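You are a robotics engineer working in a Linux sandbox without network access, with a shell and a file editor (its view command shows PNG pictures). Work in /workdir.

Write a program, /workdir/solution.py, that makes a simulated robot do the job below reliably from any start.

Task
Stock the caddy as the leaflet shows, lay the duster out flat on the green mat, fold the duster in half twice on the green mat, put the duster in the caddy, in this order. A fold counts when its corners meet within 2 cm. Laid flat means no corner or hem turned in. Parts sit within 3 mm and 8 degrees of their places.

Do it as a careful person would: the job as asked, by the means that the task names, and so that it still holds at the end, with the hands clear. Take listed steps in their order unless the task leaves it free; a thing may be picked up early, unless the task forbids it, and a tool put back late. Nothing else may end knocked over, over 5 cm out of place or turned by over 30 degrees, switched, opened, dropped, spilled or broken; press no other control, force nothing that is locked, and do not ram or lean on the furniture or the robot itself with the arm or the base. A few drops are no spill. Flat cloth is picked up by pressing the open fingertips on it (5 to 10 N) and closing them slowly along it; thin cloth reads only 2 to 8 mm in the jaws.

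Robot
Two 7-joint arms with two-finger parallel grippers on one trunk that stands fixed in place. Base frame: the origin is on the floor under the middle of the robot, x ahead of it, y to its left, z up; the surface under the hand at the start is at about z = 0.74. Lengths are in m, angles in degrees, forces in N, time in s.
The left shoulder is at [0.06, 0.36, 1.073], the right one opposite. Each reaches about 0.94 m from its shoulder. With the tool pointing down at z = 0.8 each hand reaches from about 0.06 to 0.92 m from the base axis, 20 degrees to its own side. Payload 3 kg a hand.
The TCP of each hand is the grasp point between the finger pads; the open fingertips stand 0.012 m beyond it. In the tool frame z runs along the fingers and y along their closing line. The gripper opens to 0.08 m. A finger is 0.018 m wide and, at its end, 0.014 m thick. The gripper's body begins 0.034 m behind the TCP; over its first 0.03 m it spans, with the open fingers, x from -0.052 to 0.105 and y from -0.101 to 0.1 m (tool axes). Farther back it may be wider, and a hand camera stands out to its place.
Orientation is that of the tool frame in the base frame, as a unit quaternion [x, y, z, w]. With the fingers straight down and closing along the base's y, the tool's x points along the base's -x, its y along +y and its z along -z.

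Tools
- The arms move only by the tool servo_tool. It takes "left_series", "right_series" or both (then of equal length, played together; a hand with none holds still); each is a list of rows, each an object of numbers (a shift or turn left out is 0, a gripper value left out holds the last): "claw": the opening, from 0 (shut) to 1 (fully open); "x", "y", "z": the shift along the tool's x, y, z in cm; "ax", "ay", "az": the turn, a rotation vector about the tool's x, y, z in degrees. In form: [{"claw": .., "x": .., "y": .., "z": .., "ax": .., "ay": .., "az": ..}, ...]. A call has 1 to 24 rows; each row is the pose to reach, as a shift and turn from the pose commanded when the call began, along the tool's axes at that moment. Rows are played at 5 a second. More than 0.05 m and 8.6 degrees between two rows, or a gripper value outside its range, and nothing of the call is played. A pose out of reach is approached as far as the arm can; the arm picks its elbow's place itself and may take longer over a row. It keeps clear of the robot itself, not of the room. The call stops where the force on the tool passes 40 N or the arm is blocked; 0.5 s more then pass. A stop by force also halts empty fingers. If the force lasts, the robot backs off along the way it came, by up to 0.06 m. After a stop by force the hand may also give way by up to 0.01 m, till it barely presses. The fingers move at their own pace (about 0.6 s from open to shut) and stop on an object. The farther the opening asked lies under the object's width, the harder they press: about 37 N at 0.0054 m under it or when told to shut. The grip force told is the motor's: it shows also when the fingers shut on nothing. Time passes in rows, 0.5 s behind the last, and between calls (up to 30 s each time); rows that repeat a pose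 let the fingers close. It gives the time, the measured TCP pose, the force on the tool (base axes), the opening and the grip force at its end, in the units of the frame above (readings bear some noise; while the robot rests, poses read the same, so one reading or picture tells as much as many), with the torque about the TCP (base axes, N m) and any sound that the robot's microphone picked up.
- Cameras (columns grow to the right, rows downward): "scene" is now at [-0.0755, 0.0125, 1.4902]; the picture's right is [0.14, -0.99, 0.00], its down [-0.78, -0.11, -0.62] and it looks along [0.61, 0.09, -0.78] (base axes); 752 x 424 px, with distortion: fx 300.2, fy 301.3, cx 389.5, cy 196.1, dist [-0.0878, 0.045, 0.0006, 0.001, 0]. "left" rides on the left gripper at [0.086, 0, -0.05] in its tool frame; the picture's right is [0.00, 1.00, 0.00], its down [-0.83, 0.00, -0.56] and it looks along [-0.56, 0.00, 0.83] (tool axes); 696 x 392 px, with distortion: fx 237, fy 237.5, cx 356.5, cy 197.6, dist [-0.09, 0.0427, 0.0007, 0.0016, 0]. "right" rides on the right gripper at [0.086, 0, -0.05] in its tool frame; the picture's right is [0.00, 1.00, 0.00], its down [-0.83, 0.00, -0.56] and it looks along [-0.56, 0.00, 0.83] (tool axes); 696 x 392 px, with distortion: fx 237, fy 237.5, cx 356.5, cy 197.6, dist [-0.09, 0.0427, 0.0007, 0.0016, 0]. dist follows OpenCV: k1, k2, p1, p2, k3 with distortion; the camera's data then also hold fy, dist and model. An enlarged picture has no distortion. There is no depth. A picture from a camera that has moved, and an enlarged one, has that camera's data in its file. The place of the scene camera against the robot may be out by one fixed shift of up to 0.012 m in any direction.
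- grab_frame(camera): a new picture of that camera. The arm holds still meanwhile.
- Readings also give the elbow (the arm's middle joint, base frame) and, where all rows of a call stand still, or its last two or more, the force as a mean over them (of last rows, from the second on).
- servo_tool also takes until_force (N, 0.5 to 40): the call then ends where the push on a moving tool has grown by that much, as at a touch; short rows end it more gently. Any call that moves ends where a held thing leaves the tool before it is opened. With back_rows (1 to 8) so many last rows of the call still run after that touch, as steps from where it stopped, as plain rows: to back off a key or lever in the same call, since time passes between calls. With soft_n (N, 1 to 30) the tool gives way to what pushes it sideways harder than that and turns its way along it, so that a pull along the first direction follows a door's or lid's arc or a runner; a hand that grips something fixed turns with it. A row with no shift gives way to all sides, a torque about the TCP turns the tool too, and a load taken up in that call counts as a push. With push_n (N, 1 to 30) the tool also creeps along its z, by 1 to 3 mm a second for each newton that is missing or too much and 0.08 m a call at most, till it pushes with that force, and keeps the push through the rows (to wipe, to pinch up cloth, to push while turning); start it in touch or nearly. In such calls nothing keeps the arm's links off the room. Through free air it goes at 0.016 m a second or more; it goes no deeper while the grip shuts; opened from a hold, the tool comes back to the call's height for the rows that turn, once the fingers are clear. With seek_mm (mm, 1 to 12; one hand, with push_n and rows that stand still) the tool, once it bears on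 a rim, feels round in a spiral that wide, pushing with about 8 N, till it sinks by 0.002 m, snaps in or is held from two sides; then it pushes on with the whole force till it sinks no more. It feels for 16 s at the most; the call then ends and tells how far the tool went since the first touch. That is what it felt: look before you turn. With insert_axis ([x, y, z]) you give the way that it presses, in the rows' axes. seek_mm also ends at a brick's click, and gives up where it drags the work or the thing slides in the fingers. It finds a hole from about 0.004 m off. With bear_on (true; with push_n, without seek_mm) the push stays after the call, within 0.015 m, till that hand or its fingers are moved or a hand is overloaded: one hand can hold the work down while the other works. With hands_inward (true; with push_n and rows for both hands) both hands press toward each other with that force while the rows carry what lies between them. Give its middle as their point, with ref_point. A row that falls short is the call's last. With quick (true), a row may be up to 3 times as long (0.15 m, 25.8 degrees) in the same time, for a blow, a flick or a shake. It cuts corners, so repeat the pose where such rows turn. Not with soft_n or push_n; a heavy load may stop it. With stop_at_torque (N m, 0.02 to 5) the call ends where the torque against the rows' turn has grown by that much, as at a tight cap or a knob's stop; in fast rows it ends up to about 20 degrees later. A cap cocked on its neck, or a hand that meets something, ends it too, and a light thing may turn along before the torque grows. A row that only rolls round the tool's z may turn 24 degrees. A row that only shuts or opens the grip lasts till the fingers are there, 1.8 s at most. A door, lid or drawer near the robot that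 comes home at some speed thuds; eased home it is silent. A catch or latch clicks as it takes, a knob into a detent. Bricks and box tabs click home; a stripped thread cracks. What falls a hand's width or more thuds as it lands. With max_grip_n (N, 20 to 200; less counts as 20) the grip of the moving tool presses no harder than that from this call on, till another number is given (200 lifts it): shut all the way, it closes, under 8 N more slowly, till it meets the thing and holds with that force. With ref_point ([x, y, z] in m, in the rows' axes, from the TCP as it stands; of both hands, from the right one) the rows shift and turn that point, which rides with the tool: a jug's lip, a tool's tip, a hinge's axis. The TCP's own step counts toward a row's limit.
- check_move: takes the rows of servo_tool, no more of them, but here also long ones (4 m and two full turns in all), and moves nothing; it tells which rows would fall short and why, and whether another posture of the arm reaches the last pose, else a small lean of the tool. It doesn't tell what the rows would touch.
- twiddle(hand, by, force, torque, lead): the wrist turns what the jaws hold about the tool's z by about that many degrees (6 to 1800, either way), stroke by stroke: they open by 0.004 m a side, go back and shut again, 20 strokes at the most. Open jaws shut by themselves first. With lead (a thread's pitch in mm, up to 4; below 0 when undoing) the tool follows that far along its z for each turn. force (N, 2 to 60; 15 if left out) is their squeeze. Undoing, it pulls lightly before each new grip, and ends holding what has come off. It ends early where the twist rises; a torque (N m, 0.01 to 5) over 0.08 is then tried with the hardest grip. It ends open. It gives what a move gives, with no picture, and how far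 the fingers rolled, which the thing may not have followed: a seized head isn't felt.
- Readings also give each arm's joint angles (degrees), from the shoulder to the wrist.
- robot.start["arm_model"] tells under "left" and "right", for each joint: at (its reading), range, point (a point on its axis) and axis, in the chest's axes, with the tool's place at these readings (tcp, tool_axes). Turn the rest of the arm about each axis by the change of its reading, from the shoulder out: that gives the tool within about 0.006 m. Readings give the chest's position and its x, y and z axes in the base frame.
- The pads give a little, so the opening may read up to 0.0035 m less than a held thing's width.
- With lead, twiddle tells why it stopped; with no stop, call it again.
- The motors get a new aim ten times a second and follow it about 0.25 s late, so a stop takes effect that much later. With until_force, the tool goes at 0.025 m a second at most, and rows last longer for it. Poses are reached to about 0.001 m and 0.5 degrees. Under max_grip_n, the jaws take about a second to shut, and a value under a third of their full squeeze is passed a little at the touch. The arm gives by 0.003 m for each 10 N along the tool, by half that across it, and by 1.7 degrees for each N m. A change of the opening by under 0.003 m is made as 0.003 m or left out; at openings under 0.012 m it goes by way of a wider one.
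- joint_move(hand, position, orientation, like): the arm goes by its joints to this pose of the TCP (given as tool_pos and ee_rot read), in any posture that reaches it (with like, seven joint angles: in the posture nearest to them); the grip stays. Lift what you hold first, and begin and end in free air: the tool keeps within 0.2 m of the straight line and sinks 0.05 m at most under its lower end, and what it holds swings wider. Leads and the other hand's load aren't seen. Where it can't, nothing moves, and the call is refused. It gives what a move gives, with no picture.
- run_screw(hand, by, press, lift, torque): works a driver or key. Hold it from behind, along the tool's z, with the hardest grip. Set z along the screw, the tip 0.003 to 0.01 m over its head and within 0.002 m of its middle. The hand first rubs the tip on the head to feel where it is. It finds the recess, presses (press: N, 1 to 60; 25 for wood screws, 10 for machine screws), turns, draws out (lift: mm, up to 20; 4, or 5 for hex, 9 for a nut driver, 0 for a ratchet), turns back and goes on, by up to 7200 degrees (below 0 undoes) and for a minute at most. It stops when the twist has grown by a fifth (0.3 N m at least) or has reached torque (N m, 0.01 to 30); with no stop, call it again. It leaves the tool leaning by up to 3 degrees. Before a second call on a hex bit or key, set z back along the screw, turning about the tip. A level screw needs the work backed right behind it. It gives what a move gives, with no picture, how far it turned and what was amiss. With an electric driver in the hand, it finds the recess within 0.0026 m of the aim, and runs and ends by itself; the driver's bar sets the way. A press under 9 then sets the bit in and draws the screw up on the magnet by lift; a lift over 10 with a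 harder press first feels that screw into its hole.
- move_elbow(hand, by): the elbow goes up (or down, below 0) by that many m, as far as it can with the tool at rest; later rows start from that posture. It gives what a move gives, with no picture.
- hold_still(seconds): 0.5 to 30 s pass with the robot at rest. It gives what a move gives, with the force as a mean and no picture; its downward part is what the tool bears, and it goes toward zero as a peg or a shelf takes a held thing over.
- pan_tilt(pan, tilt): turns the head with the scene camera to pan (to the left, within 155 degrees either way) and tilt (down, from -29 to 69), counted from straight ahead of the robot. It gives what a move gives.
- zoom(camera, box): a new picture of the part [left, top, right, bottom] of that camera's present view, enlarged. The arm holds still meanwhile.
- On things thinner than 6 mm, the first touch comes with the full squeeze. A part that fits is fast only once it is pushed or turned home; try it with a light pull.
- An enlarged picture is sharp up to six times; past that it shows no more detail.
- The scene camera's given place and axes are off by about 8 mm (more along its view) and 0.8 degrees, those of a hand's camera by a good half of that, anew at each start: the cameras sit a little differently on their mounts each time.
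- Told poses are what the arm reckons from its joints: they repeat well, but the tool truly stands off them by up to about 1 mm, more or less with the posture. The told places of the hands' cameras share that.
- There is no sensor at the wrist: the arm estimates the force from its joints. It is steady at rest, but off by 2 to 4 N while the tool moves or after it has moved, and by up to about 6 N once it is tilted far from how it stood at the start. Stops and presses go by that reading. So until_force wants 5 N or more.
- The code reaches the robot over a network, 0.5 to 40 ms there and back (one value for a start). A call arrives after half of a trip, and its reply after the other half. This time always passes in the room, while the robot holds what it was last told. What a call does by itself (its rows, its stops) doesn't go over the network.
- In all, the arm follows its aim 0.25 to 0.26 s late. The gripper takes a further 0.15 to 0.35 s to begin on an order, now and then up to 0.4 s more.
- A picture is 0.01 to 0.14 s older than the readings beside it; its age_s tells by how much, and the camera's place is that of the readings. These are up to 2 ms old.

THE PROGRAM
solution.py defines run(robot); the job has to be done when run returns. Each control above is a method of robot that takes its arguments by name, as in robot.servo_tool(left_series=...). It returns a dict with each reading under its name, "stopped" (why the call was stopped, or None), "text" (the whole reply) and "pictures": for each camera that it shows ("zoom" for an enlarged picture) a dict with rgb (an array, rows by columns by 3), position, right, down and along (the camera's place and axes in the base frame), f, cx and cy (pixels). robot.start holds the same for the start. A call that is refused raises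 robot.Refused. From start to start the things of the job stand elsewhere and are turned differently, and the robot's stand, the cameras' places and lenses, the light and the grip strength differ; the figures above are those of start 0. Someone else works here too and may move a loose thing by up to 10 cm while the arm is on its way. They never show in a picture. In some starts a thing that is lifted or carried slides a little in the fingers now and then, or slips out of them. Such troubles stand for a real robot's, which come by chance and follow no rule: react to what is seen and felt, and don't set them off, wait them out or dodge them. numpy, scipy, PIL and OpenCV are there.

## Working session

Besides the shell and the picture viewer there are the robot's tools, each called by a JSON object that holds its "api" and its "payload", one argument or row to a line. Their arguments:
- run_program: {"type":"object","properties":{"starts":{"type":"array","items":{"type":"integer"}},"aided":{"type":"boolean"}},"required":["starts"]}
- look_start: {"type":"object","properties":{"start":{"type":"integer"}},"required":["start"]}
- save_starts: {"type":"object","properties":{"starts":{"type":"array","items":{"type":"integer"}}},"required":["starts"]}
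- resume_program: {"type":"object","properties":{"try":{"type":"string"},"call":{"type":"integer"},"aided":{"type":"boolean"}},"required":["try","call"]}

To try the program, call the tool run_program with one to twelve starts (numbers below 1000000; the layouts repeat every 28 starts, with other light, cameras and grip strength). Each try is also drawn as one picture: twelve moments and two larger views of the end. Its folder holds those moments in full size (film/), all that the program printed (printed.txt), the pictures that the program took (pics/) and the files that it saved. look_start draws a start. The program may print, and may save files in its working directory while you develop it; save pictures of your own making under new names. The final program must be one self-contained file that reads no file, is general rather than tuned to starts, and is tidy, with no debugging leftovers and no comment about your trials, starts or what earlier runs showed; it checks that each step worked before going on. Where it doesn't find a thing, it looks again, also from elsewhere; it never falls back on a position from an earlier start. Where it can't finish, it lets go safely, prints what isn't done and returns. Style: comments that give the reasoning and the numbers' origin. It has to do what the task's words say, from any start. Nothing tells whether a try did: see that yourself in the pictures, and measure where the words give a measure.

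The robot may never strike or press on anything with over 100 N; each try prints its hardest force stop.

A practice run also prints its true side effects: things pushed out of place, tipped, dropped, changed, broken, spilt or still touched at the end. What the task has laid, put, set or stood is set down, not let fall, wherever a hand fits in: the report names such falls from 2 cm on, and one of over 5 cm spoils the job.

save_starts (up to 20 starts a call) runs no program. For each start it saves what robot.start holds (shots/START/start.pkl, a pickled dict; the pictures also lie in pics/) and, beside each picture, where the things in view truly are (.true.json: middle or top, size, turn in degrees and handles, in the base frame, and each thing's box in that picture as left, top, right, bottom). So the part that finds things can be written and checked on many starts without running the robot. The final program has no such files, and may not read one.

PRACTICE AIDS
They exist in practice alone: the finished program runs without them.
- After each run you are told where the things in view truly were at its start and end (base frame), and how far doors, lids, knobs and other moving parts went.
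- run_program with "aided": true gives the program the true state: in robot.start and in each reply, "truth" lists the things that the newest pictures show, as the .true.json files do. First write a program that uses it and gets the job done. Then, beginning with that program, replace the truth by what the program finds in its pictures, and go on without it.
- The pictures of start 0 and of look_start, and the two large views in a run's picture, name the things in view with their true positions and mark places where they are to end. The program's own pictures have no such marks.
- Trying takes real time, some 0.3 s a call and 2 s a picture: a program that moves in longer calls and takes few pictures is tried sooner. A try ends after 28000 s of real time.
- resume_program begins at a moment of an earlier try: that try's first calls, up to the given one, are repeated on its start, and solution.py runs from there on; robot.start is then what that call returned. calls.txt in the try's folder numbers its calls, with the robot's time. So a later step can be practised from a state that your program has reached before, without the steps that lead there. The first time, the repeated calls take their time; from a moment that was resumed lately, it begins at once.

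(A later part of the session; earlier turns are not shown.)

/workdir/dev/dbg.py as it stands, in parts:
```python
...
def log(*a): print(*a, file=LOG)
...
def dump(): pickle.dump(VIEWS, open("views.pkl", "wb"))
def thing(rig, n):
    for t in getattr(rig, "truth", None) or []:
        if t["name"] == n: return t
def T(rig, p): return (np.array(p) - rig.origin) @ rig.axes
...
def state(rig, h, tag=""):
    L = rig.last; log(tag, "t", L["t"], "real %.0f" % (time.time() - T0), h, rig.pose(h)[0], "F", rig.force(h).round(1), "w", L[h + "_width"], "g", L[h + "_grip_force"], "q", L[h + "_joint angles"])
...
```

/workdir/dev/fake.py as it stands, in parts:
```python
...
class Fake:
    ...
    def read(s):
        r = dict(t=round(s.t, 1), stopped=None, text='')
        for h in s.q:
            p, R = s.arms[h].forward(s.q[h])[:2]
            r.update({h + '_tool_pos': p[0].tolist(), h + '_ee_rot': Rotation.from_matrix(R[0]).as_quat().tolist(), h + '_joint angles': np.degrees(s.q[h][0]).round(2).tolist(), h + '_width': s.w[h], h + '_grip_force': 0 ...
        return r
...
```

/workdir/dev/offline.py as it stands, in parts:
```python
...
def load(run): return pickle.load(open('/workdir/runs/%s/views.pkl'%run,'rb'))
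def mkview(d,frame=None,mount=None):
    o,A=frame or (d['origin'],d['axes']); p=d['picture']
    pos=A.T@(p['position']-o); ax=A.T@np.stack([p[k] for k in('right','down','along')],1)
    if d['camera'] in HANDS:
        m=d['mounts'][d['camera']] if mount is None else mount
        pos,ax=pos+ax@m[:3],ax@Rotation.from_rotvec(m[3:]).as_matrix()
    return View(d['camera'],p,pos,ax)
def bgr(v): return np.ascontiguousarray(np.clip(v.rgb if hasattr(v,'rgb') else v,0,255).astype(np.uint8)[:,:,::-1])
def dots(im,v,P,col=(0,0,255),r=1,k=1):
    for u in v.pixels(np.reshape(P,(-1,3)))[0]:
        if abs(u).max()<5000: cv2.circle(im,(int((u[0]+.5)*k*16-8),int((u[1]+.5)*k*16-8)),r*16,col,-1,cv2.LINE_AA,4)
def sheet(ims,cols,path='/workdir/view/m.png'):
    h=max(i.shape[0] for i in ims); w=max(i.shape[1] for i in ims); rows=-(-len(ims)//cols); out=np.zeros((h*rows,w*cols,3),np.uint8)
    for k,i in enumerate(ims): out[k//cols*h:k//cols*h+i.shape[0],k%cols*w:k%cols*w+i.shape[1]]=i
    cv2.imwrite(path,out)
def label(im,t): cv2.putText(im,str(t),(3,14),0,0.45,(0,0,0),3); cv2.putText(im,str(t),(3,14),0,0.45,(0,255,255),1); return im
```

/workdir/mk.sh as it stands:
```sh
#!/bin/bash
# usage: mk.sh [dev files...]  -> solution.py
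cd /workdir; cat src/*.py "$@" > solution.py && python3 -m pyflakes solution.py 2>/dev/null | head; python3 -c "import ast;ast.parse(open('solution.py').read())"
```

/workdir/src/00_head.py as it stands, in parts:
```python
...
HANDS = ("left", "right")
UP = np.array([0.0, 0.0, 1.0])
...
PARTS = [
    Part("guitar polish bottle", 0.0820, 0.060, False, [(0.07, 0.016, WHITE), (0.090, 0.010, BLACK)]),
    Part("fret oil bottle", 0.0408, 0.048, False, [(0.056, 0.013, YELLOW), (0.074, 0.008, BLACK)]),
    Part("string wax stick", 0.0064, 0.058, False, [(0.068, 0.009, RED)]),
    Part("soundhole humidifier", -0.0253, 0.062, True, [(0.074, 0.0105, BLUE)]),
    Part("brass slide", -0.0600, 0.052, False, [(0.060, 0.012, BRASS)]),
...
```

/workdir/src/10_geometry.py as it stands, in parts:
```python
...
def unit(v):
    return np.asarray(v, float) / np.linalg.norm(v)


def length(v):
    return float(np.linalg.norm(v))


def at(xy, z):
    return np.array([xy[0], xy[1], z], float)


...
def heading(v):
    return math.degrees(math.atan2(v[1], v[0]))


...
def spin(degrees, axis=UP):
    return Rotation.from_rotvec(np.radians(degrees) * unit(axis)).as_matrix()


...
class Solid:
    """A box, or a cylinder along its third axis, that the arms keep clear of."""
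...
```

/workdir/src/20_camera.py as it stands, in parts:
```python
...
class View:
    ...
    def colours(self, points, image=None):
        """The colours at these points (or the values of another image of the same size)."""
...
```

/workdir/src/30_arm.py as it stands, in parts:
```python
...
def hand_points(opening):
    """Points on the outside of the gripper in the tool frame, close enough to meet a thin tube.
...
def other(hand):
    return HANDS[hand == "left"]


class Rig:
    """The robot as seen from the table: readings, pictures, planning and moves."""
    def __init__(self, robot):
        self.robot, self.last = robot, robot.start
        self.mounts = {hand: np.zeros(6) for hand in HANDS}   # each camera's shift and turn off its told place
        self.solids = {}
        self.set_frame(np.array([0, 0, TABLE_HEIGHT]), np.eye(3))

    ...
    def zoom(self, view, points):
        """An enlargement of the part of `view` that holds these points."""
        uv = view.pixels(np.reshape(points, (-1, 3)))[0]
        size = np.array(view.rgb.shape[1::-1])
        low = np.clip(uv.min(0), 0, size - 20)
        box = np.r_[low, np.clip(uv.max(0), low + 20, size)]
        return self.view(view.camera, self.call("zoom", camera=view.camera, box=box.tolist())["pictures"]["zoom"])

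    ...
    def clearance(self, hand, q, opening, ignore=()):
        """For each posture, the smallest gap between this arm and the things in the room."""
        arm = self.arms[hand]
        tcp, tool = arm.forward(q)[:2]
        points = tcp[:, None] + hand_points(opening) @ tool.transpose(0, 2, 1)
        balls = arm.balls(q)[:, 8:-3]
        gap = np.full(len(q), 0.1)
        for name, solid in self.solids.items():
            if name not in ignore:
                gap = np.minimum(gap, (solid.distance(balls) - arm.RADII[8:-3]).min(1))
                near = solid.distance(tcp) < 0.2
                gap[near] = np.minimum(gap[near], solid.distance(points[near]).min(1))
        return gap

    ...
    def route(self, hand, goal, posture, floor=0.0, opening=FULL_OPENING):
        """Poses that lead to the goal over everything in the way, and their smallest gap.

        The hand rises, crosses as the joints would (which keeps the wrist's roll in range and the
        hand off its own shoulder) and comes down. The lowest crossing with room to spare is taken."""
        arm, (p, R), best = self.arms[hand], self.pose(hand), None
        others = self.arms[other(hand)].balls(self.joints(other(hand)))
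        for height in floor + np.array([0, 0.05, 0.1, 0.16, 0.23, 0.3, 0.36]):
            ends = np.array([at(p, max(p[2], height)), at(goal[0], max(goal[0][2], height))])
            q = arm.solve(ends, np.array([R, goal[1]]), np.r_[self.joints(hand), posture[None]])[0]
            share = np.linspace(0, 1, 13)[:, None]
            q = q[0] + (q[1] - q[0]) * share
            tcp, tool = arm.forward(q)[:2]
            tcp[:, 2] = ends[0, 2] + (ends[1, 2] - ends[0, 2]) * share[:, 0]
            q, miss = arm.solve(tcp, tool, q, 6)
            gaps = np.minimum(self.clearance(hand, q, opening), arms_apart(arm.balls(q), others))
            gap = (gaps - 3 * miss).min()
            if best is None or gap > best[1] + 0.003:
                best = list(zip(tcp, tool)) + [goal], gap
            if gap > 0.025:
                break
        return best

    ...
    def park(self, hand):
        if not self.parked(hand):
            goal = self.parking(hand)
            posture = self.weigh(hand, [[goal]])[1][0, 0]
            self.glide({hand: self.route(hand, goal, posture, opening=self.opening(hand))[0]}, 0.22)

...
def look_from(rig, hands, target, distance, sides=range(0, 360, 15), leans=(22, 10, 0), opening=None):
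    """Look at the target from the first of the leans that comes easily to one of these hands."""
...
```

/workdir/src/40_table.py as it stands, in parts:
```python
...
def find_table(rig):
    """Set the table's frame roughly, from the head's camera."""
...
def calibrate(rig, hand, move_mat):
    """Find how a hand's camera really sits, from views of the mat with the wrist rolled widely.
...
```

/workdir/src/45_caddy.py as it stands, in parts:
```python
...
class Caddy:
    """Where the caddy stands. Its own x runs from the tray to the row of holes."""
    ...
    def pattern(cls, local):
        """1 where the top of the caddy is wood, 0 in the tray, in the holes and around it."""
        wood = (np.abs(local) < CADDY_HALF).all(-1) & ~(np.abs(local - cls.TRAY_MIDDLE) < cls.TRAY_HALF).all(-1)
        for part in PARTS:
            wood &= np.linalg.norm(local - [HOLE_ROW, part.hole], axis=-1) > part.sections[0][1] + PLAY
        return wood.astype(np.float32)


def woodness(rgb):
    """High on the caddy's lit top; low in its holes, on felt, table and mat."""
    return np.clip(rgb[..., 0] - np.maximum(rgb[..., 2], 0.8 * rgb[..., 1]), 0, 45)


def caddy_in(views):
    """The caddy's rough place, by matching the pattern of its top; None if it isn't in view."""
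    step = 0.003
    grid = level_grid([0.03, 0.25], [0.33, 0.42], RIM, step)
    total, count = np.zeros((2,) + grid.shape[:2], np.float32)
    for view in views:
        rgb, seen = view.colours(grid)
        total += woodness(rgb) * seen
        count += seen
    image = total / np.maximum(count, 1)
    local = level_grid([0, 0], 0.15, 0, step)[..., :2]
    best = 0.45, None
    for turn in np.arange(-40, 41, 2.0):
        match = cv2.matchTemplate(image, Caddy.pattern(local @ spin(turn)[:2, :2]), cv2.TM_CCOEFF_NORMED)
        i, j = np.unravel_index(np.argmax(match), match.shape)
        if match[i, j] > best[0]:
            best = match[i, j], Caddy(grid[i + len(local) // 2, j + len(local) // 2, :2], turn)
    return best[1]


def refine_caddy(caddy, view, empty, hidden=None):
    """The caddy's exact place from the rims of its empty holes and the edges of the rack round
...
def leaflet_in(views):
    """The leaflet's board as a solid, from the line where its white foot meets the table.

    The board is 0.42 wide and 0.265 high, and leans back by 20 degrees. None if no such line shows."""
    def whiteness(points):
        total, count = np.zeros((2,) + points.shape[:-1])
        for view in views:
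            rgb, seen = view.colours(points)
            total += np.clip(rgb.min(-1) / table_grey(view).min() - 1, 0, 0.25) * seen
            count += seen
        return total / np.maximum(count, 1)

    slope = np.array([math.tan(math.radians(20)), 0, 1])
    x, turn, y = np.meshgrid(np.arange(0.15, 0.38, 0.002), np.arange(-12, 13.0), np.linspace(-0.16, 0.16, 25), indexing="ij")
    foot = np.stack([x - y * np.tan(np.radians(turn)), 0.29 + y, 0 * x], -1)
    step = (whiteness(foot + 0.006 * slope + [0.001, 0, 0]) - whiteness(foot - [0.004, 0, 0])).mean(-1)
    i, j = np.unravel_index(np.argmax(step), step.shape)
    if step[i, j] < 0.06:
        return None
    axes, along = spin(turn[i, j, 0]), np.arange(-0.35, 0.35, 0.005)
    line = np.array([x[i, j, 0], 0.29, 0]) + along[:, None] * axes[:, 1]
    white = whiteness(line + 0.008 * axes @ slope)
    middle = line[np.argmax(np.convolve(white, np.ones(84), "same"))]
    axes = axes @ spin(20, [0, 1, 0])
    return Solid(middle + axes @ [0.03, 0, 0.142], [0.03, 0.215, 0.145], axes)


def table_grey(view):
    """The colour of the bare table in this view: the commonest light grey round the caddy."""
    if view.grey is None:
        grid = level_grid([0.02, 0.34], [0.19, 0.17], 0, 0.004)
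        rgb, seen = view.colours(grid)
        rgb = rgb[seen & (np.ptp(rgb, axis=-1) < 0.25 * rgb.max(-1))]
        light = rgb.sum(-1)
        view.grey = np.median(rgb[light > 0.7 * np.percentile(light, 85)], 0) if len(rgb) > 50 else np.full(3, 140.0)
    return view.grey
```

View /workdir/start0/pics/000_scene.png

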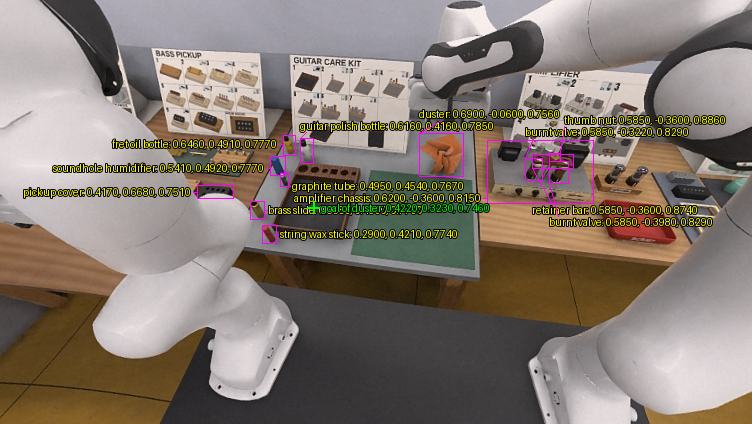

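```bash
cd /workdir && python3 -c "
import json
d=json.load(open('shots/0/pics/'+[f for f in __import__('os').listdir('shots/0/pics') if 'scene' in f and 'true' in f][0]))
for t in d['things']: print(t)
"; cat dev/xlib.py | head -150; cat dev/t2.py; ls runs
```

```text
{'name': 'graphite tube', 'centre': [0.495, 0.454, 0.767], 'size': [0.015, 0.015, 0.054], 'yaw': -4.0, 'tilt': 0, 'foot_top_z': [0.74, 0.794], 'box': [280, 173, 288, 186]}
{'name': 'brass slide', 'centre': [0.368, 0.49, 0.77], 'size': [0.024, 0.024, 0.06], 'yaw': 4.0, 'tilt': 0, 'foot_top_z': [0.74, 0.8], 'box': [250, 201, 264, 219]}
{'name': 'fret oil bottle', 'centre': [0.646, 0.491, 0.777], 'size': [0.026, 0.026, 0.074], 'yaw': -171.0, 'tilt': 0, 'foot_top_z': [0.74, 0.814], 'box': [283, 135, 295, 155]}
{'name': 'string wax stick', 'centre': [0.29, 0.421, 0.774], 'size': [0.018, 0.018, 0.068], 'yaw': -73.0, 'tilt': 0, 'foot_top_z': [0.74, 0.808], 'box': [262, 225, 276, 243]}
{'name': 'guitar polish bottle', 'centre': [0.616, 0.416, 0.785], 'size': [0.032, 0.032, 0.09], 'yaw': 46.0, 'tilt': 0, 'foot_top_z': [0.74, 0.83], 'box': [300, 138, 313, 163]}
{'name': 'soundhole humidifier', 'centre': [0.541, 0.492, 0.777], 'size': [0.021, 0.021, 0.074], 'yaw': 73.0, 'tilt': 0, 'foot_top_z': [0.74, 0.814], 'box': [270, 156, 285, 175]}
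{'name': 'duster', 'centre': [0.69, -0.06, 0.756], 'corners': [[0.599, -0.012, 0.75], [0.614, -0.091, 0.749], [0.811, -0.088, 0.741], [0.726, 0.032, 0.745]], 'top_z': 0.801, 'own_corners': [[0.599, -0.012, 0.75], [0.599, -0.071, 0.744], [0.789, -0.057, 0.741], [0.726, 0.032, 0.745]], 'lies_open': 0.31, 'box': [419, 133, 463, 176]}
{'name': 'green mat', 'top': [0.437, 0.017, 0.742], 'size': [0.34, 0.32], 'yaw': 90.0}
{'name': 'caddy', 'top': [0.422, 0.323, 0.746], 'size': [0.194, 0.19], 'yaw': 90.0}
{'name': 'burnt valve', 'centre': [0.585, -0.322, 0.829], 'size': [0.032, 0.032, 0.086], 'yaw': -90.0, 'tilt': 0, 'foot_top_z': [0.786, 0.872], 'box': [525, 158, 542, 180]}
{'name': 'thumb nut', 'centre': [0.585, -0.36, 0.886], 'size': [0.026, 0.026, 0.015], 'yaw': -90.0, 'tilt': 0, 'foot_top_z': [0.878, 0.893], 'box': [549, 153, 560, 161]}
{'name': 'retainer bar', 'centre': [0.585, -0.36, 0.874], 'size': [0.112, 0.032, 0.008], 'yaw': -90.0, 'tilt': 0, 'foot_top_z': [0.87, 0.878], 'box': [532, 154, 573, 168]}
{'name': 'pickup cover', 'centre': [0.417, 0.668, 0.751], 'size': [0.096, 0.052, 0.022], 'yaw': -90.0, 'tilt': 0, 'foot_top_z': [0.74, 0.761], 'box': [197, 185, 233, 198]}
{'name': 'amplifier chassis', 'centre': [0.62, -0.36, 0.815], 'size': [0.3, 0.174, 0.15], 'yaw': -90.0, 'tilt': 0, 'foot_top_z': [0.74, 0.89], 'box': [487, 140, 593, 203]}
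{'name': 'burnt valve', 'centre': [0.585, -0.398, 0.829], 'size': [0.032, 0.032, 0.086], 'yaw': -90.0, 'tilt': 0, 'foot_top_z': [0.786, 0.872], 'box': [549, 161, 568, 183]}
{'name': 'black coil', 'centre': [0.389, 0.968, 0.746], 'size': [0.088, 0.022, 0.013], 'yaw': -90.0, 'tilt': 0, 'foot_top_z': [0.74, 0.753]}
import numpy as np, cv2, pickle, time, math
from scipy.spatial.transform import Rotation as Rot, Slerp
np.set_printoptions(precision=4, suppress=True, linewidth=200)
DOWN=np.diag([-1.,1.,-1.])
def rz(d): return Rot.from_euler('z',d,degrees=True).as_matrix()
def rax(ax,d):
    ax=np.array(ax,float); return Rot.from_rotvec(ax/np.linalg.norm(ax)*np.radians(d)).as_matrix()
def down(yaw): return rz(yaw)@DOWN
class Bot:
    def __init__(s,robot):
        s.r=robot; s.last=robot.start; s.truth=robot.start.get('truth'); s.t0=time.time()
        if 'left_tool_pos' not in s.last: s.call('hold_still',seconds=0.5)
    def call(s,name,**k):
        r=getattr(s.r,name)(**k)
        if 'left_tool_pos' in r: s.last=r
        if r.get('truth'): s.truth=r['truth']
        if r.get('stopped'): print('   stopped:',name,r['stopped'])
        return r
    def pose(s,h): return np.array(s.last[h+'_tool_pos']), Rot.from_quat(s.last[h+'_ee_rot']).as_matrix()
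    def thing(s,n):
        for t in s.truth or []:
            if t['name']==n: return t
    def state(s,h,tag=''):
        L=s.last; print(tag,'t',L['t'],'real %.0f'%(time.time()-s.t0),h,L[h+'_tool_pos'],'F',L[h+'_ft_force'],'w',L[h+'_width'],'g',L[h+'_grip_force'],'q',L[h+'_joint angles'])
    def play(s,tracks,**k):
        """tracks: hand -> list of (p,R,claw)"""
        n=max(len(v) for v in tracks.values())
        for i in range(0,n,24):
            a={}
            for h,tr in tracks.items():
                tr=tr+[tr[-1]]*(n-len(tr))
                p0,R0=s.pose(h); rows=[]
                for p,R,c in tr[i:i+24]:
                    d=R0.T@(np.array(p)-p0)*100; v=np.degrees(Rot.from_matrix(R0.T@R).as_rotvec())
                    row=dict(x=float(d[0]),y=float(d[1]),z=float(d[2]),ax=float(v[0]),ay=float(v[1]),az=float(v[2]))
                    if c is not None: row['claw']=float(c)
                    rows.append(row)
                a[h+'_series']=rows
            r=s.call('servo_tool',**a,**k)
            if r.get('stopped'): break
        return r
    def go(s,step=0.045,turn=8.0,opts={},**ways):
        """ways: hand -> list of (p,R or None,claw) waypoints, equal in number"""
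        cur={h:s.pose(h) for h in ways}; tr={h:[] for h in ways}
        for j in range(len(next(iter(ways.values())))):
            n=1; tg={}
            for h,w in ways.items():
                p,R,c=(list(w[j])+[None,None])[:3]
                p=cur[h][0] if p is None else np.array(p,float); R=cur[h][1] if R is None else R
                tg[h]=(p,R,c)
                n=max(n,math.ceil(np.linalg.norm(p-cur[h][0])/step),math.ceil(np.degrees(Rot.from_matrix(cur[h][1].T@R).magnitude())/turn))
            for h,(p,R,c) in tg.items():
                p0,R0=cur[h]; v=Rot.from_matrix(R0.T@R).as_rotvec()
                for i in range(1,n+1): tr[h].append((p0+(p-p0)*i/n,R0@Rot.from_rotvec(v*i/n).as_matrix(),c))
                cur[h]=(p,R)
        return s.play(tr,**opts)
    def pic(s,c): return s.call('grab_frame',camera=c)['pictures'][c]
    def zoom_at(s,c,pic,P,half):
        d=np.array(P)-pic['position']; z=d@pic['along']; x,y=d@pic['right']/z,d@pic['down']/z
        k=1+pic['dist'][0]*(x*x+y*y)+pic['dist'][1]*(x*x+y*y)**2
        u,v=pic['cx']+pic['f']*x*k,pic['cy']+pic['f']*y*k; h=half*pic['f']/z
        H,W=pic['rgb'].shape[:2]
        return s.call('zoom',camera=c,box=[float(max(0,u-h)),float(max(0,v-h)),float(min(W,u+h)),float(min(H,v+h))])['pictures']['zoom']
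    def duster(s,tag=''):
        t=s.thing('duster')
        print(tag,'duster',t and {k:v for k,v in t.items() if k not in('name','box')})
        return t
    def pinch(s,h,force=7,n=8,w0=None):
        w0=s.last[h+'_width']/0.08 if w0 is None else w0
        s.call('servo_tool',**{h+'_series':[dict(z=0.5*i) for i in range(1,7)]},until_force=5); s.state(h,'touch')
        r=s.call('servo_tool',**{h+'_series':[dict(claw=w0)]*2+[dict(claw=w0*(1-i/n)) for i in range(1,n+1)]+[dict(claw=0)]*3},push_n=force); s.state(h,'pinch')
        return r
def proj(p,P):
    d=np.atleast_2d(P)-p['position']; z=d@p['along']; x,y=d@p['right']/z,d@p['down']/z
    k1,k2,p1,p2,_=p.get('dist',[0]*5); r2=x*x+y*y; k=1+k1*r2+k2*r2*r2
    return np.c_[p['cx']+p['f']*(x*k+2*p1*x*y+p2*(r2+2*x*x)), p['cy']+p.get('fy',p['f'])*(y*k+p1*(r2+2*y*y)+2*p2*x*y)]
def rect(p,c,half=0.22,z=0.743,res=0.001):
    n=int(2*half/res); g=(np.arange(n)-(n-1)/2)*res
    X,Y=np.meshgrid(c[0]-g,c[1]-g,indexing='ij')
    uv=proj(p,np.c_[X.ravel(),Y.ravel(),np.full(n*n,z)]).astype(np.float32).reshape(n,n,2)
    return cv2.remap(p['rgb'],uv[...,0],uv[...,1],cv2.INTER_LINEAR),X,Y
def outline(p,c,name=None):
    im,X,Y=rect(p,c); f=cv2.GaussianBlur(im.astype(np.float32),(0,0),1)
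    m=((f[...,0]>1.45*f[...,1])&(f[...,0]>2*f[...,2])&(f[...,0]>90)).astype(np.uint8)
    m=cv2.morphologyEx(m,cv2.MORPH_OPEN,np.ones((3,3)))
    C=max(cv2.findContours(m,cv2.RETR_EXTERNAL,cv2.CHAIN_APPROX_NONE)[0],key=cv2.contourArea)[:,0]
    if name: cv2.imwrite(name,im[:,:,::-1])
    return np.c_[X[C[:,1],C[:,0]],Y[C[:,1],C[:,0]]]
def topview(b,h,c=(0.437,0.017),yaw=0,H=0.36):
    R=rz(yaw)@rax([0,1,0],24)@DOWN
    cam=np.array([c[0],c[1],0.742+H]); p=cam-R@np.array([0.086,0,-0.05])
    b.go(**{h:[(p,R,1.0)]}); return b.pic(h)
def unit(v): return np.array(v,float)/np.linalg.norm(v)
def cam_to(d):
    """tool down, tool x (camera side) along d"""
    return down(np.degrees(np.arctan2(-d[1],-d[0])))
def P3(p,z): return np.array([p[0],p[1],z])
def pinch2(b,hands,w0,force=7,n=6):
    b.call('servo_tool',**{h+'_series':[dict(claw=w0)]*3+[dict(claw=w0*(1-i/n)) for i in range(1,n+1)]+[dict(claw=0)]*2 for h in hands},push_n=force)
    for h in hands: b.state(h,'pinch')
class Kin:
    def __init__(s,start,h):
        m=start['arm_model'][h]; c=np.array(start['chest position'])
        s.at=np.radians(m['at']); s.lim=np.radians(m['range']); s.pt=np.array(m['point'])+c
        s.ax=np.array(m['axis']); s.ax/=np.linalg.norm(s.ax,axis=1)[:,None]
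        s.tcp=np.array(m['tcp'])+c; s.R0=Rot.from_matrix(np.array(m['tool_axes']).T).as_matrix()
        s.K=np.array([np.cross(np.eye(3),a) for a in s.ax])
    def fk(s,q):
        q=np.atleast_2d(q); n=len(q); R=np.tile(np.eye(3),(n,1,1)); t=np.zeros((n,3)); P=np.zeros((n,7,3)); A=np.zeros((n,7,3))
        for i in range(7):
            P[:,i]=R@s.pt[i]+t; A[:,i]=R@s.ax[i]; d=(q[:,i]-s.at[i])[:,None,None]
            R=R@(np.eye(3)+np.sin(d)*s.K[i]+(1-np.cos(d))*(s.K[i]@s.K[i])); t=P[:,i]-R@s.pt[i]
        return R@s.tcp+t,R@s.R0,P,A
    def ik(s,p,R,q,it=60):
        q=np.array(q,float); mid=s.lim.mean(1); half=(s.lim[:,1]-s.lim[:,0])/2
        for k in range(it):
            pp,RR,P,A=s.fk(q)
            e=np.c_[p-pp,0.3*Rot.from_matrix(R@RR.transpose(0,2,1)).as_rotvec()]
            J=np.concatenate([np.cross(A,pp[:,None]-P),0.3*A],2).transpose(0,2,1)
            u=(q-mid)/half; g=-(0.5*u**7+0.15*u*np.array([0,0,1,0,1,0,0]))*(k<it-15)
            free=np.ones_like(q)
            for _ in range(2):
                Jf=J*free[:,None]; g=g*free
                dq=(Jf.transpose(0,2,1)@np.linalg.solve(Jf@Jf.transpose(0,2,1)+2e-4*np.eye(6),e[...,None]-Jf@g[...,None]))[...,0]+g
                free=free*~((np.abs(q-mid)>half-0.031)&(dq*u>0))
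            dq/=np.maximum(1,np.abs(dq).max(1)/0.35)[:,None]
            q=np.clip(q+dq,s.lim[:,0]+0.03,s.lim[:,1]-0.03)
        return q,np.linalg.norm(e,axis=1)
    def best(s,p,R):
        seeds=np.radians([[a,10,b,120,c,50,d] for a in(-50,0,50) for b,c in((0,0),(50,30),(-50,-30)) for d in(-150,-45,60)])
        q,e=s.ik(np.array(p),R,seeds); u=(q-s.lim.mean(1))/((s.lim[:,1]-s.lim[:,0])/2)
        cost=(u**8).sum(1)/16+0.075*(u[:,2]**2+u[:,4]**2)+100*e
        i=np.argmin(cost); return np.degrees(q[i]),e[i]
def jump(b,h,p,R):
    if not hasattr(b,'kin'):
        st=b.r.start if 'arm_model' in b.r.start else pickle.load(open('/workdir/shots/0/start.pkl','rb'))
        b.kin={k:Kin(st,k) for k in('left','right')}
    q,e=b.kin[h].best(p,R)
    b.call('joint_move',hand=h,position=[float(x) for x in p],orientation=[float(x) for x in Rot.from_matrix(R).as_quat()],like=[float(x) for x in q])
    print('jump',h,q.round(),'%.4f'%e,b.last[h+'_joint angles'])
def pinch1(b,h,w0,force=6,n=6):
    b.call('servo_tool',**{h+'_series':[dict(claw=w0)]*3+[dict(claw=w0*(1-i/n)) for i in range(1,n+1)]+[dict(claw=0)]*2},push_n=force)
    b.state(h,'pinch')
def corners(b): return np.array(b.thing('duster')['own_corners'])
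def glide(b,speed=0.15,turn=35,hold=0,opts={},**ways):
    """eased path through waypoints (p,R)"""
    W={}
    for h,w in ways.items():
        L=[b.pose(h)]
        for x in w: L.append((L[-1][0] if x[0] is None else np.array(x[0],float), L[-1][1] if x[1] is None else x[1]))
exec(open('/workdir/dev/offline.py').read())
from fake import Fake
np.set_printoptions(precision=4,suppress=True,linewidth=200)
M={}
for n in (0,4,23,14,9,19):
    D=load('021_start%d'%n); f=Fake(n,S); rig=Rig(f); find_table(rig); hand=D[1]['camera']
    views=[rig.view(hand,d['picture']) for d in D[1:4]]
    for reach in (0.04,0.015,0.006,0.005):
        x,m=fit_mount(views,rig.mounts[hand],reach,True); rig.mounts[hand]=rig.mounts[hand]+x[:6]; rig.shift_frame(at(x[6:8],0),x[8]); views=[rig.view(hand,v.picture) for v in views]
    o,A=truth_frame(n); print(n,(rig.origin-o)*1000,round(heading(rig.axes[:,0])-heading(A[:,0]),2),rig.mounts[hand][:3]*1000,np.degrees(rig.mounts[hand][3:]),len(m),np.median(m)*1000,m.max()*1000)
    M[n]=rig.origin,rig.axes,rig.mounts[hand]
pickle.dump(M,open('dev/cal021.pkl','wb'))
002_start1
004_start0
005_start0
006_start0
007_start0
008_start0
009_start0
010_start0
011_start0
012_start0
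013_start0
014_start0
015_start0
016_start0
017_start0
018_start0
019_start0
020_start0
021_start0
021_start14
021_start19
021_start23
021_start4
021_start9
```

```bash
cd /workdir && ./mk.sh && cat > dev/t3.py <<'EOF'
exec(open('/workdir/dev/offline.py').read())
import time
np.set_printoptions(precision=4,suppress=True,linewidth=200)
M=pickle.load(open('dev/cal021.pkl','rb')); ims=[]
for n in (0,4,23,14,9,19):
    D=load('021_start%d'%n); o,A,m=M[n]
    V=[mkview(d,(o,A),m) for d in D[1:]]
    t=time.time(); c=caddy_in(V[:3]); c2=caddy_in(V[3:4]); 
    print(n,'rough',c and (c.middle,c.turn), c2 and (c2.middle,c2.turn),'%.1fs'%(time.time()-t))
    c=c2 or c
    for v in V[3:]:
        r=refine_caddy(c,v,PARTS); print('   ',r and (r.middle*1000,round(r.turn,2)))
    t=time.time(); L=leaflet_in(V[:5]); print('  leaflet',L and (L.centre,heading(L.axes[:,1])-90),'%.1fs'%(time.time()-t))
    im=bgr(V[4]); 
    if L: dots(im,V[4],[L.centre+L.axes@(L.half*[-1,s,u]) for s in np.linspace(-1,1,9) for u in (-1,1)],r=2)
    ims.append(label(im,n))
sheet(ims,2)
EOF
python3 dev/t3.py
```

```text
0 rough (array([0.009, 0.304]), np.float64(0.0)) (array([0.009, 0.304]), np.float64(0.0)) 0.3s
    (array([  9.7885, 307.6355]), np.float64(0.03))
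    None
    None
    (array([ 10.4624, 305.8631]), np.float64(0.07))
    (array([  9.9504, 306.143 ]), np.float64(-0.07))
    (array([ 10.8158, 305.7766]), np.float64(-0.02))
    (array([ 10.6121, 305.5454]), np.float64(-0.03))
  leaflet (array([0.3325, 0.2737, 0.1232]), -1.0) 0.2s
4 rough (array([ 0.003, -0.005]), np.float64(-26.0)) (array([0.009, 0.307]), np.float64(0.0)) 0.3s
    (array([  7.3624, 306.6803]), np.float64(0.04))
    (array([  6.9259, 306.0124]), np.float64(0.13))
    (array([  7.4769, 306.3475]), np.float64(0.06))
    (array([  7.1545, 306.0647]), np.float64(0.07))
  leaflet (array([0.3352, 0.1874, 0.1232]), -1.9999999999999858) 0.2s
23 rough (array([-0.006,  0.004]), np.float64(28.0)) (array([-0.021,  0.031]), np.float64(-40.0)) 0.3s
    None
    None
    None
    None
    None
    None
    None
  leaflet (array([0.3313, 0.2087, 0.1232]), -1.0) 0.2s
14 rough (array([-0.003,  0.004]), np.float64(-40.0)) (array([0.012, 0.307]), np.float64(0.0)) 0.3s
    (array([ 12.8979, 306.62  ]), np.float64(-0.06))
    (array([ 13.2762, 306.0298]), np.float64(-0.08))
    (array([ 12.6866, 305.5025]), np.float64(-0.04))
    (array([ 12.2349, 305.6628]), np.float64(0.01))
  leaflet (array([0.3428, 0.2937, 0.1232]), -1.0) 0.2s
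9 rough (array([0.003, 0.004]), np.float64(-40.0)) (array([0.012, 0.307]), np.float64(0.0)) 0.3s
    (array([ 10.721 , 308.1334]), np.float64(-0.03))
    None
    (array([  9.2716, 305.9758]), np.float64(0.81))
    (array([  9.5824, 306.4593]), np.float64(-0.0))
    (array([ 10.4071, 306.1363]), np.float64(-0.07))
    (array([  9.5107, 306.7008]), np.float64(-0.01))
    (array([  9.4083, 306.3952]), np.float64(-0.06))
  leaflet (array([0.3328, 0.295 , 0.1232]), 0.0) 0.2s
19 rough (array([0.009, 0.307]), np.float64(0.0)) (array([0.009, 0.304]), np.float64(0.0)) 0.3s
    (array([  8.5219, 305.3788]), np.float64(0.03))
    (array([  8.6253, 305.3791]), np.float64(-0.19))
    (array([  8.8503, 306.0154]), np.float64(0.02))
    (array([  8.3961, 306.1815]), np.float64(-0.13))
  leaflet (array([0.2822, 0.2768, 0.1232]), 5.0) 0.2s
```

View /workdir/view/m.png

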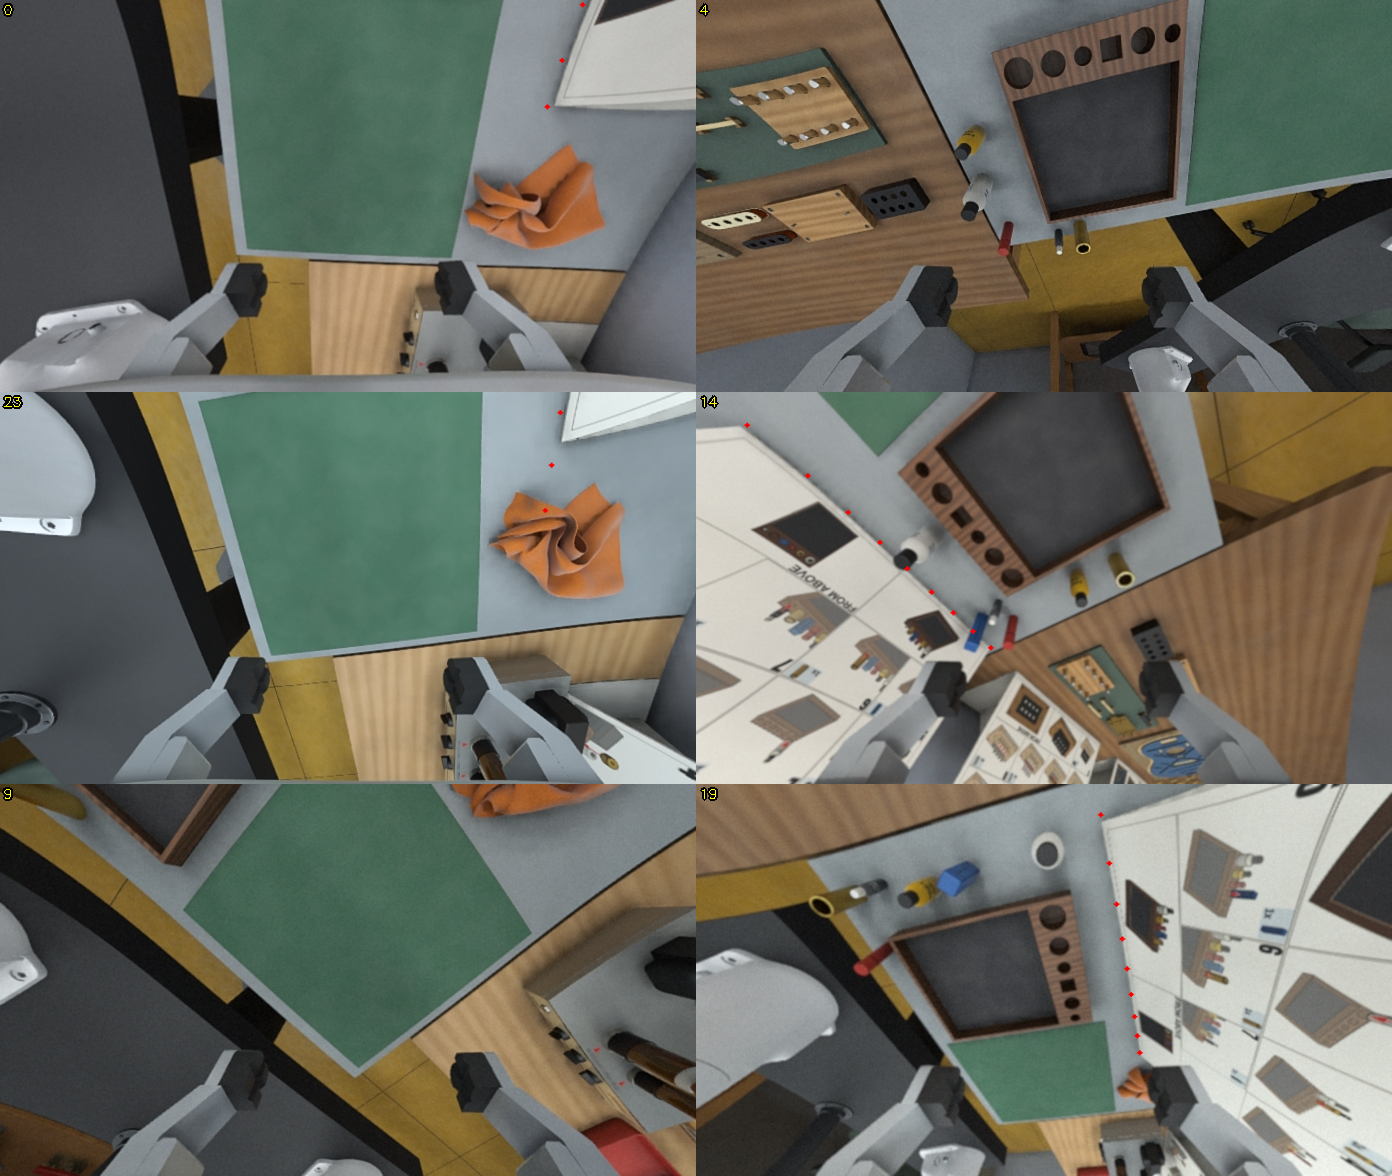

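```bash
cd /workdir && python3 - <<'EOF'
import re
p='src/45_caddy.py'; s=open(p).read()
s=s.replace('''        total += woodness(rgb) * seen
        count += seen
    image = total / np.maximum(count, 1)''','''        total += np.minimum(woodness(rgb) / 20, 1) * seen
        count += seen
    image = total / np.maximum(count, 1)''')
s=s.replace('''        match = cv2.matchTemplate(image, Caddy.pattern(local @ spin(turn)[:2, :2]), cv2.TM_CCOEFF_NORMED)
''','''        pattern = Caddy.pattern(local @ spin(turn)[:2, :2])
        match = cv2.matchTemplate(image, pattern, cv2.TM_CCOEFF) / (pattern.var() * pattern.size)
''')
a=s.index('    axes, along = spin(turn[i, j, 0])'); b=s.index('def table_grey')
s=s[:a]+'''    axes = spin(turn[i, j, 0]) @ spin(20, [0, 1, 0])
    return Solid([x[i, j, 0], 0.29, 0] + axes @ [0.03, 0, 0.142], [0.03, 0.24, 0.145], axes)


'''+s[b:]
open(p,'w').write(s)
p='src/30_arm.py'; s=open(p).read()
s=s.replace('''        self.solids = {}
''','''        self.loads = {hand: np.zeros((0, 3)) for hand in HANDS}   # points of what a hand holds, in its frame
        self.solids = {}
''')
s=s.replace("points = tcp[:, None] + hand_points(opening) @ tool","points = tcp[:, None] + np.r_[hand_points(opening), self.loads[hand]] @ tool")
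s=s.replace("np.array([0, 0.05, 0.1, 0.16, 0.23, 0.3, 0.36])","np.array([0, 0.03, 0.06, 0.1, 0.14, 0.19, 0.24, 0.3, 0.36])")
open(p,'w').write(s)
EOF
sed -i 's/V=\[mkview(d,(o,A),m) for d in D\[1:\]\]/V=[mkview(d,(o,A),m) for d in D[1:4]+D[-4:]]/' dev/t3.py
./mk.sh && python3 dev/t3.py
cat > dev/s2.py <<'EOF'
def true_pose(rig, part):
    t = thing(rig, part.name); c = T(rig, t["centre"])
    return at(c, 0), spin(t["yaw"] - heading(rig.axes[:, 0]))
def run(robot):
    rig = Rig(robot)
    try:
        rig.truth = robot.start["truth"]
        find_table(rig)
        hand = min(HANDS, key=lambda h: length(rig.arms[h].shoulder[:2] - [0.05, 0.33]))
        rig.park(other(hand))
        views = calibrate(rig, hand, True); log("fine", rig.origin, heading(rig.axes[:, 0]), rig.mounts[hand], thing(rig, "green mat")); state(rig, hand)
        v = look_from(rig, [hand], [0.03, 0.36, 0], 0.36)
        poses = {p.name: true_pose(rig, p) for p in PARTS}
        for p in PARTS:
            f = poses[p.name][0]; rig.tag = p.name
            v = look_from(rig, [hand], f + 0.035 * UP, 0.27, leans=(-20, -10, 0))
            rig.zoom(v, [f + [x, y, z] for x in (-0.02, 0.02) for y in (-0.02, 0.02) for z in (0, 0.095)])
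    finally:
        dump()
EOF
./mk.sh dev/dbg.py dev/s2.py
```

```text
0 rough (array([0.009, 0.298]), np.float64(0.0)) (array([0.012, 0.307]), np.float64(0.0)) 0.3s
    (array([ 10.5384, 306.0595]), np.float64(0.08))
    (array([ 10.1154, 306.6954]), np.float64(-0.07))
    (array([ 10.8255, 305.8879]), np.float64(-0.02))
    (array([ 10.6121, 305.5467]), np.float64(-0.03))
  leaflet (array([0.3328, 0.29  , 0.1232]), 0.0) 0.2s
4 rough (array([0.009, 0.292]), np.float64(0.0)) (array([0.009, 0.307]), np.float64(0.0)) 0.3s
    (array([  7.3624, 306.6803]), np.float64(0.04))
    (array([  6.9259, 306.0124]), np.float64(0.13))
    (array([  7.4769, 306.3475]), np.float64(0.06))
    (array([  7.1545, 306.0647]), np.float64(0.07))
  leaflet (array([0.3387, 0.2873, 0.1232]), -1.9999999999999858) 0.2s
23 rough (array([0.009, 0.292]), np.float64(0.0)) (array([0.009, 0.307]), np.float64(0.0)) 0.3s
    (array([  8.7699, 306.8521]), np.float64(0.02))
    (array([  8.9177, 306.0795]), np.float64(0.16))
    (array([  8.8878, 307.473 ]), np.float64(0.08))
    (array([  9.2398, 307.0772]), np.float64(0.02))
  leaflet (array([0.3288, 0.29  , 0.1232]), 0.0) 0.1s
14 rough (array([0.009, 0.304]), np.float64(0.0)) (array([0.012, 0.307]), np.float64(0.0)) 0.3s
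    (array([ 12.8979, 306.62  ]), np.float64(-0.06))
    (array([ 13.2762, 306.0298]), np.float64(-0.08))
    (array([ 12.6866, 305.5025]), np.float64(-0.04))
    (array([ 12.2349, 305.6628]), np.float64(0.01))
  leaflet (array([0.3427, 0.2887, 0.1232]), -1.0) 0.1s
9 rough (array([0.012, 0.304]), np.float64(0.0)) (array([0.009, 0.307]), np.float64(0.0)) 0.3s
    (array([  9.5122, 306.4881]), np.float64(-0.02))
    (array([ 10.2986, 306.1552]), np.float64(-0.07))
    (array([  9.5061, 306.7014]), np.float64(-0.02))
    (array([  9.4082, 306.3958]), np.float64(-0.06))
  leaflet (array([0.3328, 0.29  , 0.1232]), 0.0) 0.1s
19 rough (array([0.012, 0.304]), np.float64(0.0)) (array([0.009, 0.304]), np.float64(0.0)) 0.3s
    (array([  8.5219, 305.3788]), np.float64(0.03))
    (array([  8.6253, 305.3791]), np.float64(-0.19))
    (array([  8.8503, 306.0154]), np.float64(0.02))
    (array([  8.3961, 306.1815]), np.float64(-0.13))
  leaflet (array([0.2805, 0.2967, 0.1232]), 5.0) 0.2s
```

{"api": "run_program", "payload": {
  "starts": [0,19],
  "aided": true
}}

```text
start 0: the program ran to its end; ended at 36 s after 28 calls; force stops 0; side effects: none; picture: runs/022_start0/film.png
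truly, at the start (base frame, m): graphite tube middle [0.495, 0.454, 0.767], turned -4.0 degrees; brass slide middle [0.368, 0.49, 0.77], turned 4.0 degrees; fret oil bottle middle [0.646, 0.491, 0.777], turned -171.0 degrees; string wax stick middle [0.29, 0.421, 0.774], turned -73.0 degrees; guitar polish bottle middle [0.616, 0.416, 0.785], turned 46.0 degrees; soundhole humidifier middle [0.541, 0.492, 0.777], turned 73.0 degrees; duster middle [0.69, -0.06, 0.756], its own corners [[0.599, -0.012, 0.75], [0.599, -0.071, 0.744], [0.789, -0.057, 0.741], [0.726, 0.032, 0.745]], 31% lying open; green mat top [0.437, 0.017, 0.742], turned 90.0 degrees; caddy top [0.422, 0.323, 0.746], turned 90.0 degrees; burnt valve middle [0.585, -0.322, 0.829], turned -90.0 degrees; thumb nut middle [0.585, -0.36, 0.886], turned -90.0 degrees; retainer bar middle [0.585, -0.36, 0.874], turned -90.0 degrees; pickup cover middle [0.417, 0.668, 0.751], turned -90.0 degrees; amplifier chassis middle [0.62, -0.36, 0.815], turned -90.0 degrees; burnt valve middle [0.585, -0.398, 0.829], turned -90.0 degrees; black coil middle [0.389, 0.968, 0.746], turned -90.0 degrees
truly, at the end (base frame, m): graphite tube middle [0.495, 0.454, 0.767], turned -4.0 degrees; brass slide middle [0.368, 0.49, 0.77], turned 4.0 degrees; fret oil bottle middle [0.646, 0.491, 0.777], turned -171.0 degrees; string wax stick middle [0.29, 0.421, 0.774], turned -73.0 degrees; guitar polish bottle middle [0.616, 0.416, 0.785], turned 46.0 degrees; soundhole humidifier middle [0.541, 0.492, 0.777], turned 73.0 degrees; duster middle [0.69, -0.06, 0.756], its own corners [[0.599, -0.012, 0.75], [0.599, -0.071, 0.744], [0.789, -0.057, 0.741], [0.726, 0.032, 0.745]], 31% lying open; green mat top [0.437, 0.017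, 0.742], turned 90.0 degrees; caddy top [0.422, 0.323, 0.746], turned 90.0 degrees; pickup cover middle [0.417, 0.668, 0.751], turned -90.0 degrees; caddy middle [0.447, 0.323, 0.755], turned -90.0 degrees; pickup parts board middle [0.567, 0.818, 0.747], turned -90.0 degrees; maple spacer middle [0.579, 0.818, 0.758], turned -90.0 degrees; maple spacer middle [0.613, 0.818, 0.758], turned -90.0 degrees; leaflet middle [0.787, 0.287, 0.873], turned -90.0 degrees; leaflet middle [0.791, 0.818, 0.873], turned -90.0 degrees

start 19: the program ran to its end; ended at 30 s after 27 calls; force stops 0; side effects: none; picture: runs/022_start19/film.png
truly, at the start (base frame, m): graphite tube middle [0.336, 0.491, 0.767], turned 106.0 degrees; brass slide middle [0.295, 0.487, 0.77], turned -102.0 degrees; fret oil bottle middle [0.402, 0.472, 0.777], turned -80.0 degrees; string wax stick middle [0.291, 0.407, 0.774], turned 44.0 degrees; guitar polish bottle middle [0.559, 0.482, 0.785], turned -117.0 degrees; soundhole humidifier middle [0.456, 0.477, 0.777], turned -139.0 degrees; duster middle [0.705, -0.035, 0.756], its own corners [[0.654, 0.038, 0.741], [0.603, -0.033, 0.747], [0.806, -0.081, 0.741], [0.785, 0.028, 0.742]], 30% lying open; green mat top [0.437, 0.017, 0.742], turned 90.0 degrees; caddy top [0.422, 0.323, 0.746], turned 90.0 degrees; caddy middle [0.447, 0.323, 0.755], turned -90.0 degrees; thumb nut middle [0.585, -0.36, 0.886], turned -90.0 degrees; burnt valve middle [0.585, -0.322, 0.829], turned -90.0 degrees; retainer bar middle [0.585, -0.36, 0.874], turned -90.0 degrees; leaflet middle [0.737, 0.294, 0.873], turned -85.0 degrees; pickup cover middle [0.417, 0.668, 0.751], turned -90.0 degrees; pole piece middle [0.547, 0.644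, 0.76], turned -90.0 degrees
truly, at the end (base frame, m): graphite tube middle [0.336, 0.491, 0.767], turned 106.0 degrees; brass slide middle [0.295, 0.487, 0.77], turned -102.0 degrees; fret oil bottle middle [0.402, 0.472, 0.777], turned -80.0 degrees; string wax stick middle [0.291, 0.407, 0.774], turned 44.0 degrees; guitar polish bottle middle [0.559, 0.482, 0.785], turned -117.0 degrees; soundhole humidifier middle [0.456, 0.477, 0.777], turned -139.0 degrees; duster middle [0.705, -0.035, 0.756], its own corners [[0.654, 0.038, 0.741], [0.603, -0.033, 0.747], [0.806, -0.081, 0.741], [0.785, 0.028, 0.742]], 30% lying open; green mat top [0.437, 0.017, 0.742], turned 90.0 degrees; caddy top [0.422, 0.323, 0.746], turned 90.0 degrees; pickup cover middle [0.417, 0.668, 0.751], turned -90.0 degrees; pole piece middle [0.547, 0.644, 0.76], turned -90.0 degrees; pole piece middle [0.597, 0.644, 0.76], turned -90.0 degrees; caddy middle [0.447, 0.323, 0.755], turned -90.0 degrees; pickup parts board middle [0.567, 0.818, 0.747], turned -90.0 degrees; scrap tray middle [0.487, -0.635, 0.756], turned -90.0 degrees; small pickup ring middle [0.487, -0.85, 0.757], turned 0.0 degrees
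```

```bash
cd /workdir && cat > dev/t4.py <<'EOF'
exec(open('/workdir/dev/offline.py').read())
np.set_printoptions(precision=2,suppress=True,linewidth=200)
ims=[]
for n in (0,19):
    D=load('022_start%d'%n); Z=[d for d in D if d['camera'] in HANDS and 'dist' not in d['picture']]
    print(n,len(Z),Z[0]['picture']['rgb'].shape, D[-1]['mounts'])
    tr={t['name']:t for t in D[0]['truth']}
    for d,p in zip(Z,PARTS):
        v=mkview(d); c=(np.array(tr[p.name]['centre'])-d['origin'])@d['axes']; c[2]=0
        u=unit(np.cross(UP,c-v.position))
        s,z=np.meshgrid(np.arange(-0.025,0.025,0.0002),np.arange(0.105,-0.015,-0.0002))
        rgb,seen=v.colours(c+s[...,None]*u+z[...,None]*UP)
        im=bgr(rgb).copy()
        for k in range(0,101,10):
            y=int((0.105-k/1000)/0.0002); cv2.line(im,(0,y),(25,y),(255,255,0),1); cv2.putText(im,str(k),(0,y-2),0,0.35,(255,255,0),1)
        for k in range(-20,21,5):
            x=int((k/1000+0.025)/0.0002); cv2.line(im,(x,0),(x,12),(255,255,0),1)
        ims.append(im[:,:230]); print(p.name, 'elev',round(np.degrees(np.arctan2(v.position[2]-0.04,length((v.position-c)[:2])))))
sheet(ims,6)
EOF
python3 dev/t4.py
```

```text
0 6 (390, 696, 3) {'left': array([ 0.  ,  0.  , -0.01, -0.  ,  0.  ,  0.01]), 'right': array([0., 0., 0., 0., 0., 0.])}
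guitar polish bottle elev 47
fret oil bottle elev 47
string wax stick elev 48
soundhole humidifier elev 48
brass slide elev 47
graphite tube elev 48
19 6 (390, 696, 3) {'left': array([-0., -0.,  0., -0., -0., -0.]), 'right': array([0., 0., 0., 0., 0., 0.])}
guitar polish bottle elev 47
fret oil bottle elev 47
string wax stick elev 47
soundhole humidifier elev 46
brass slide elev 47
graphite tube elev 47
```

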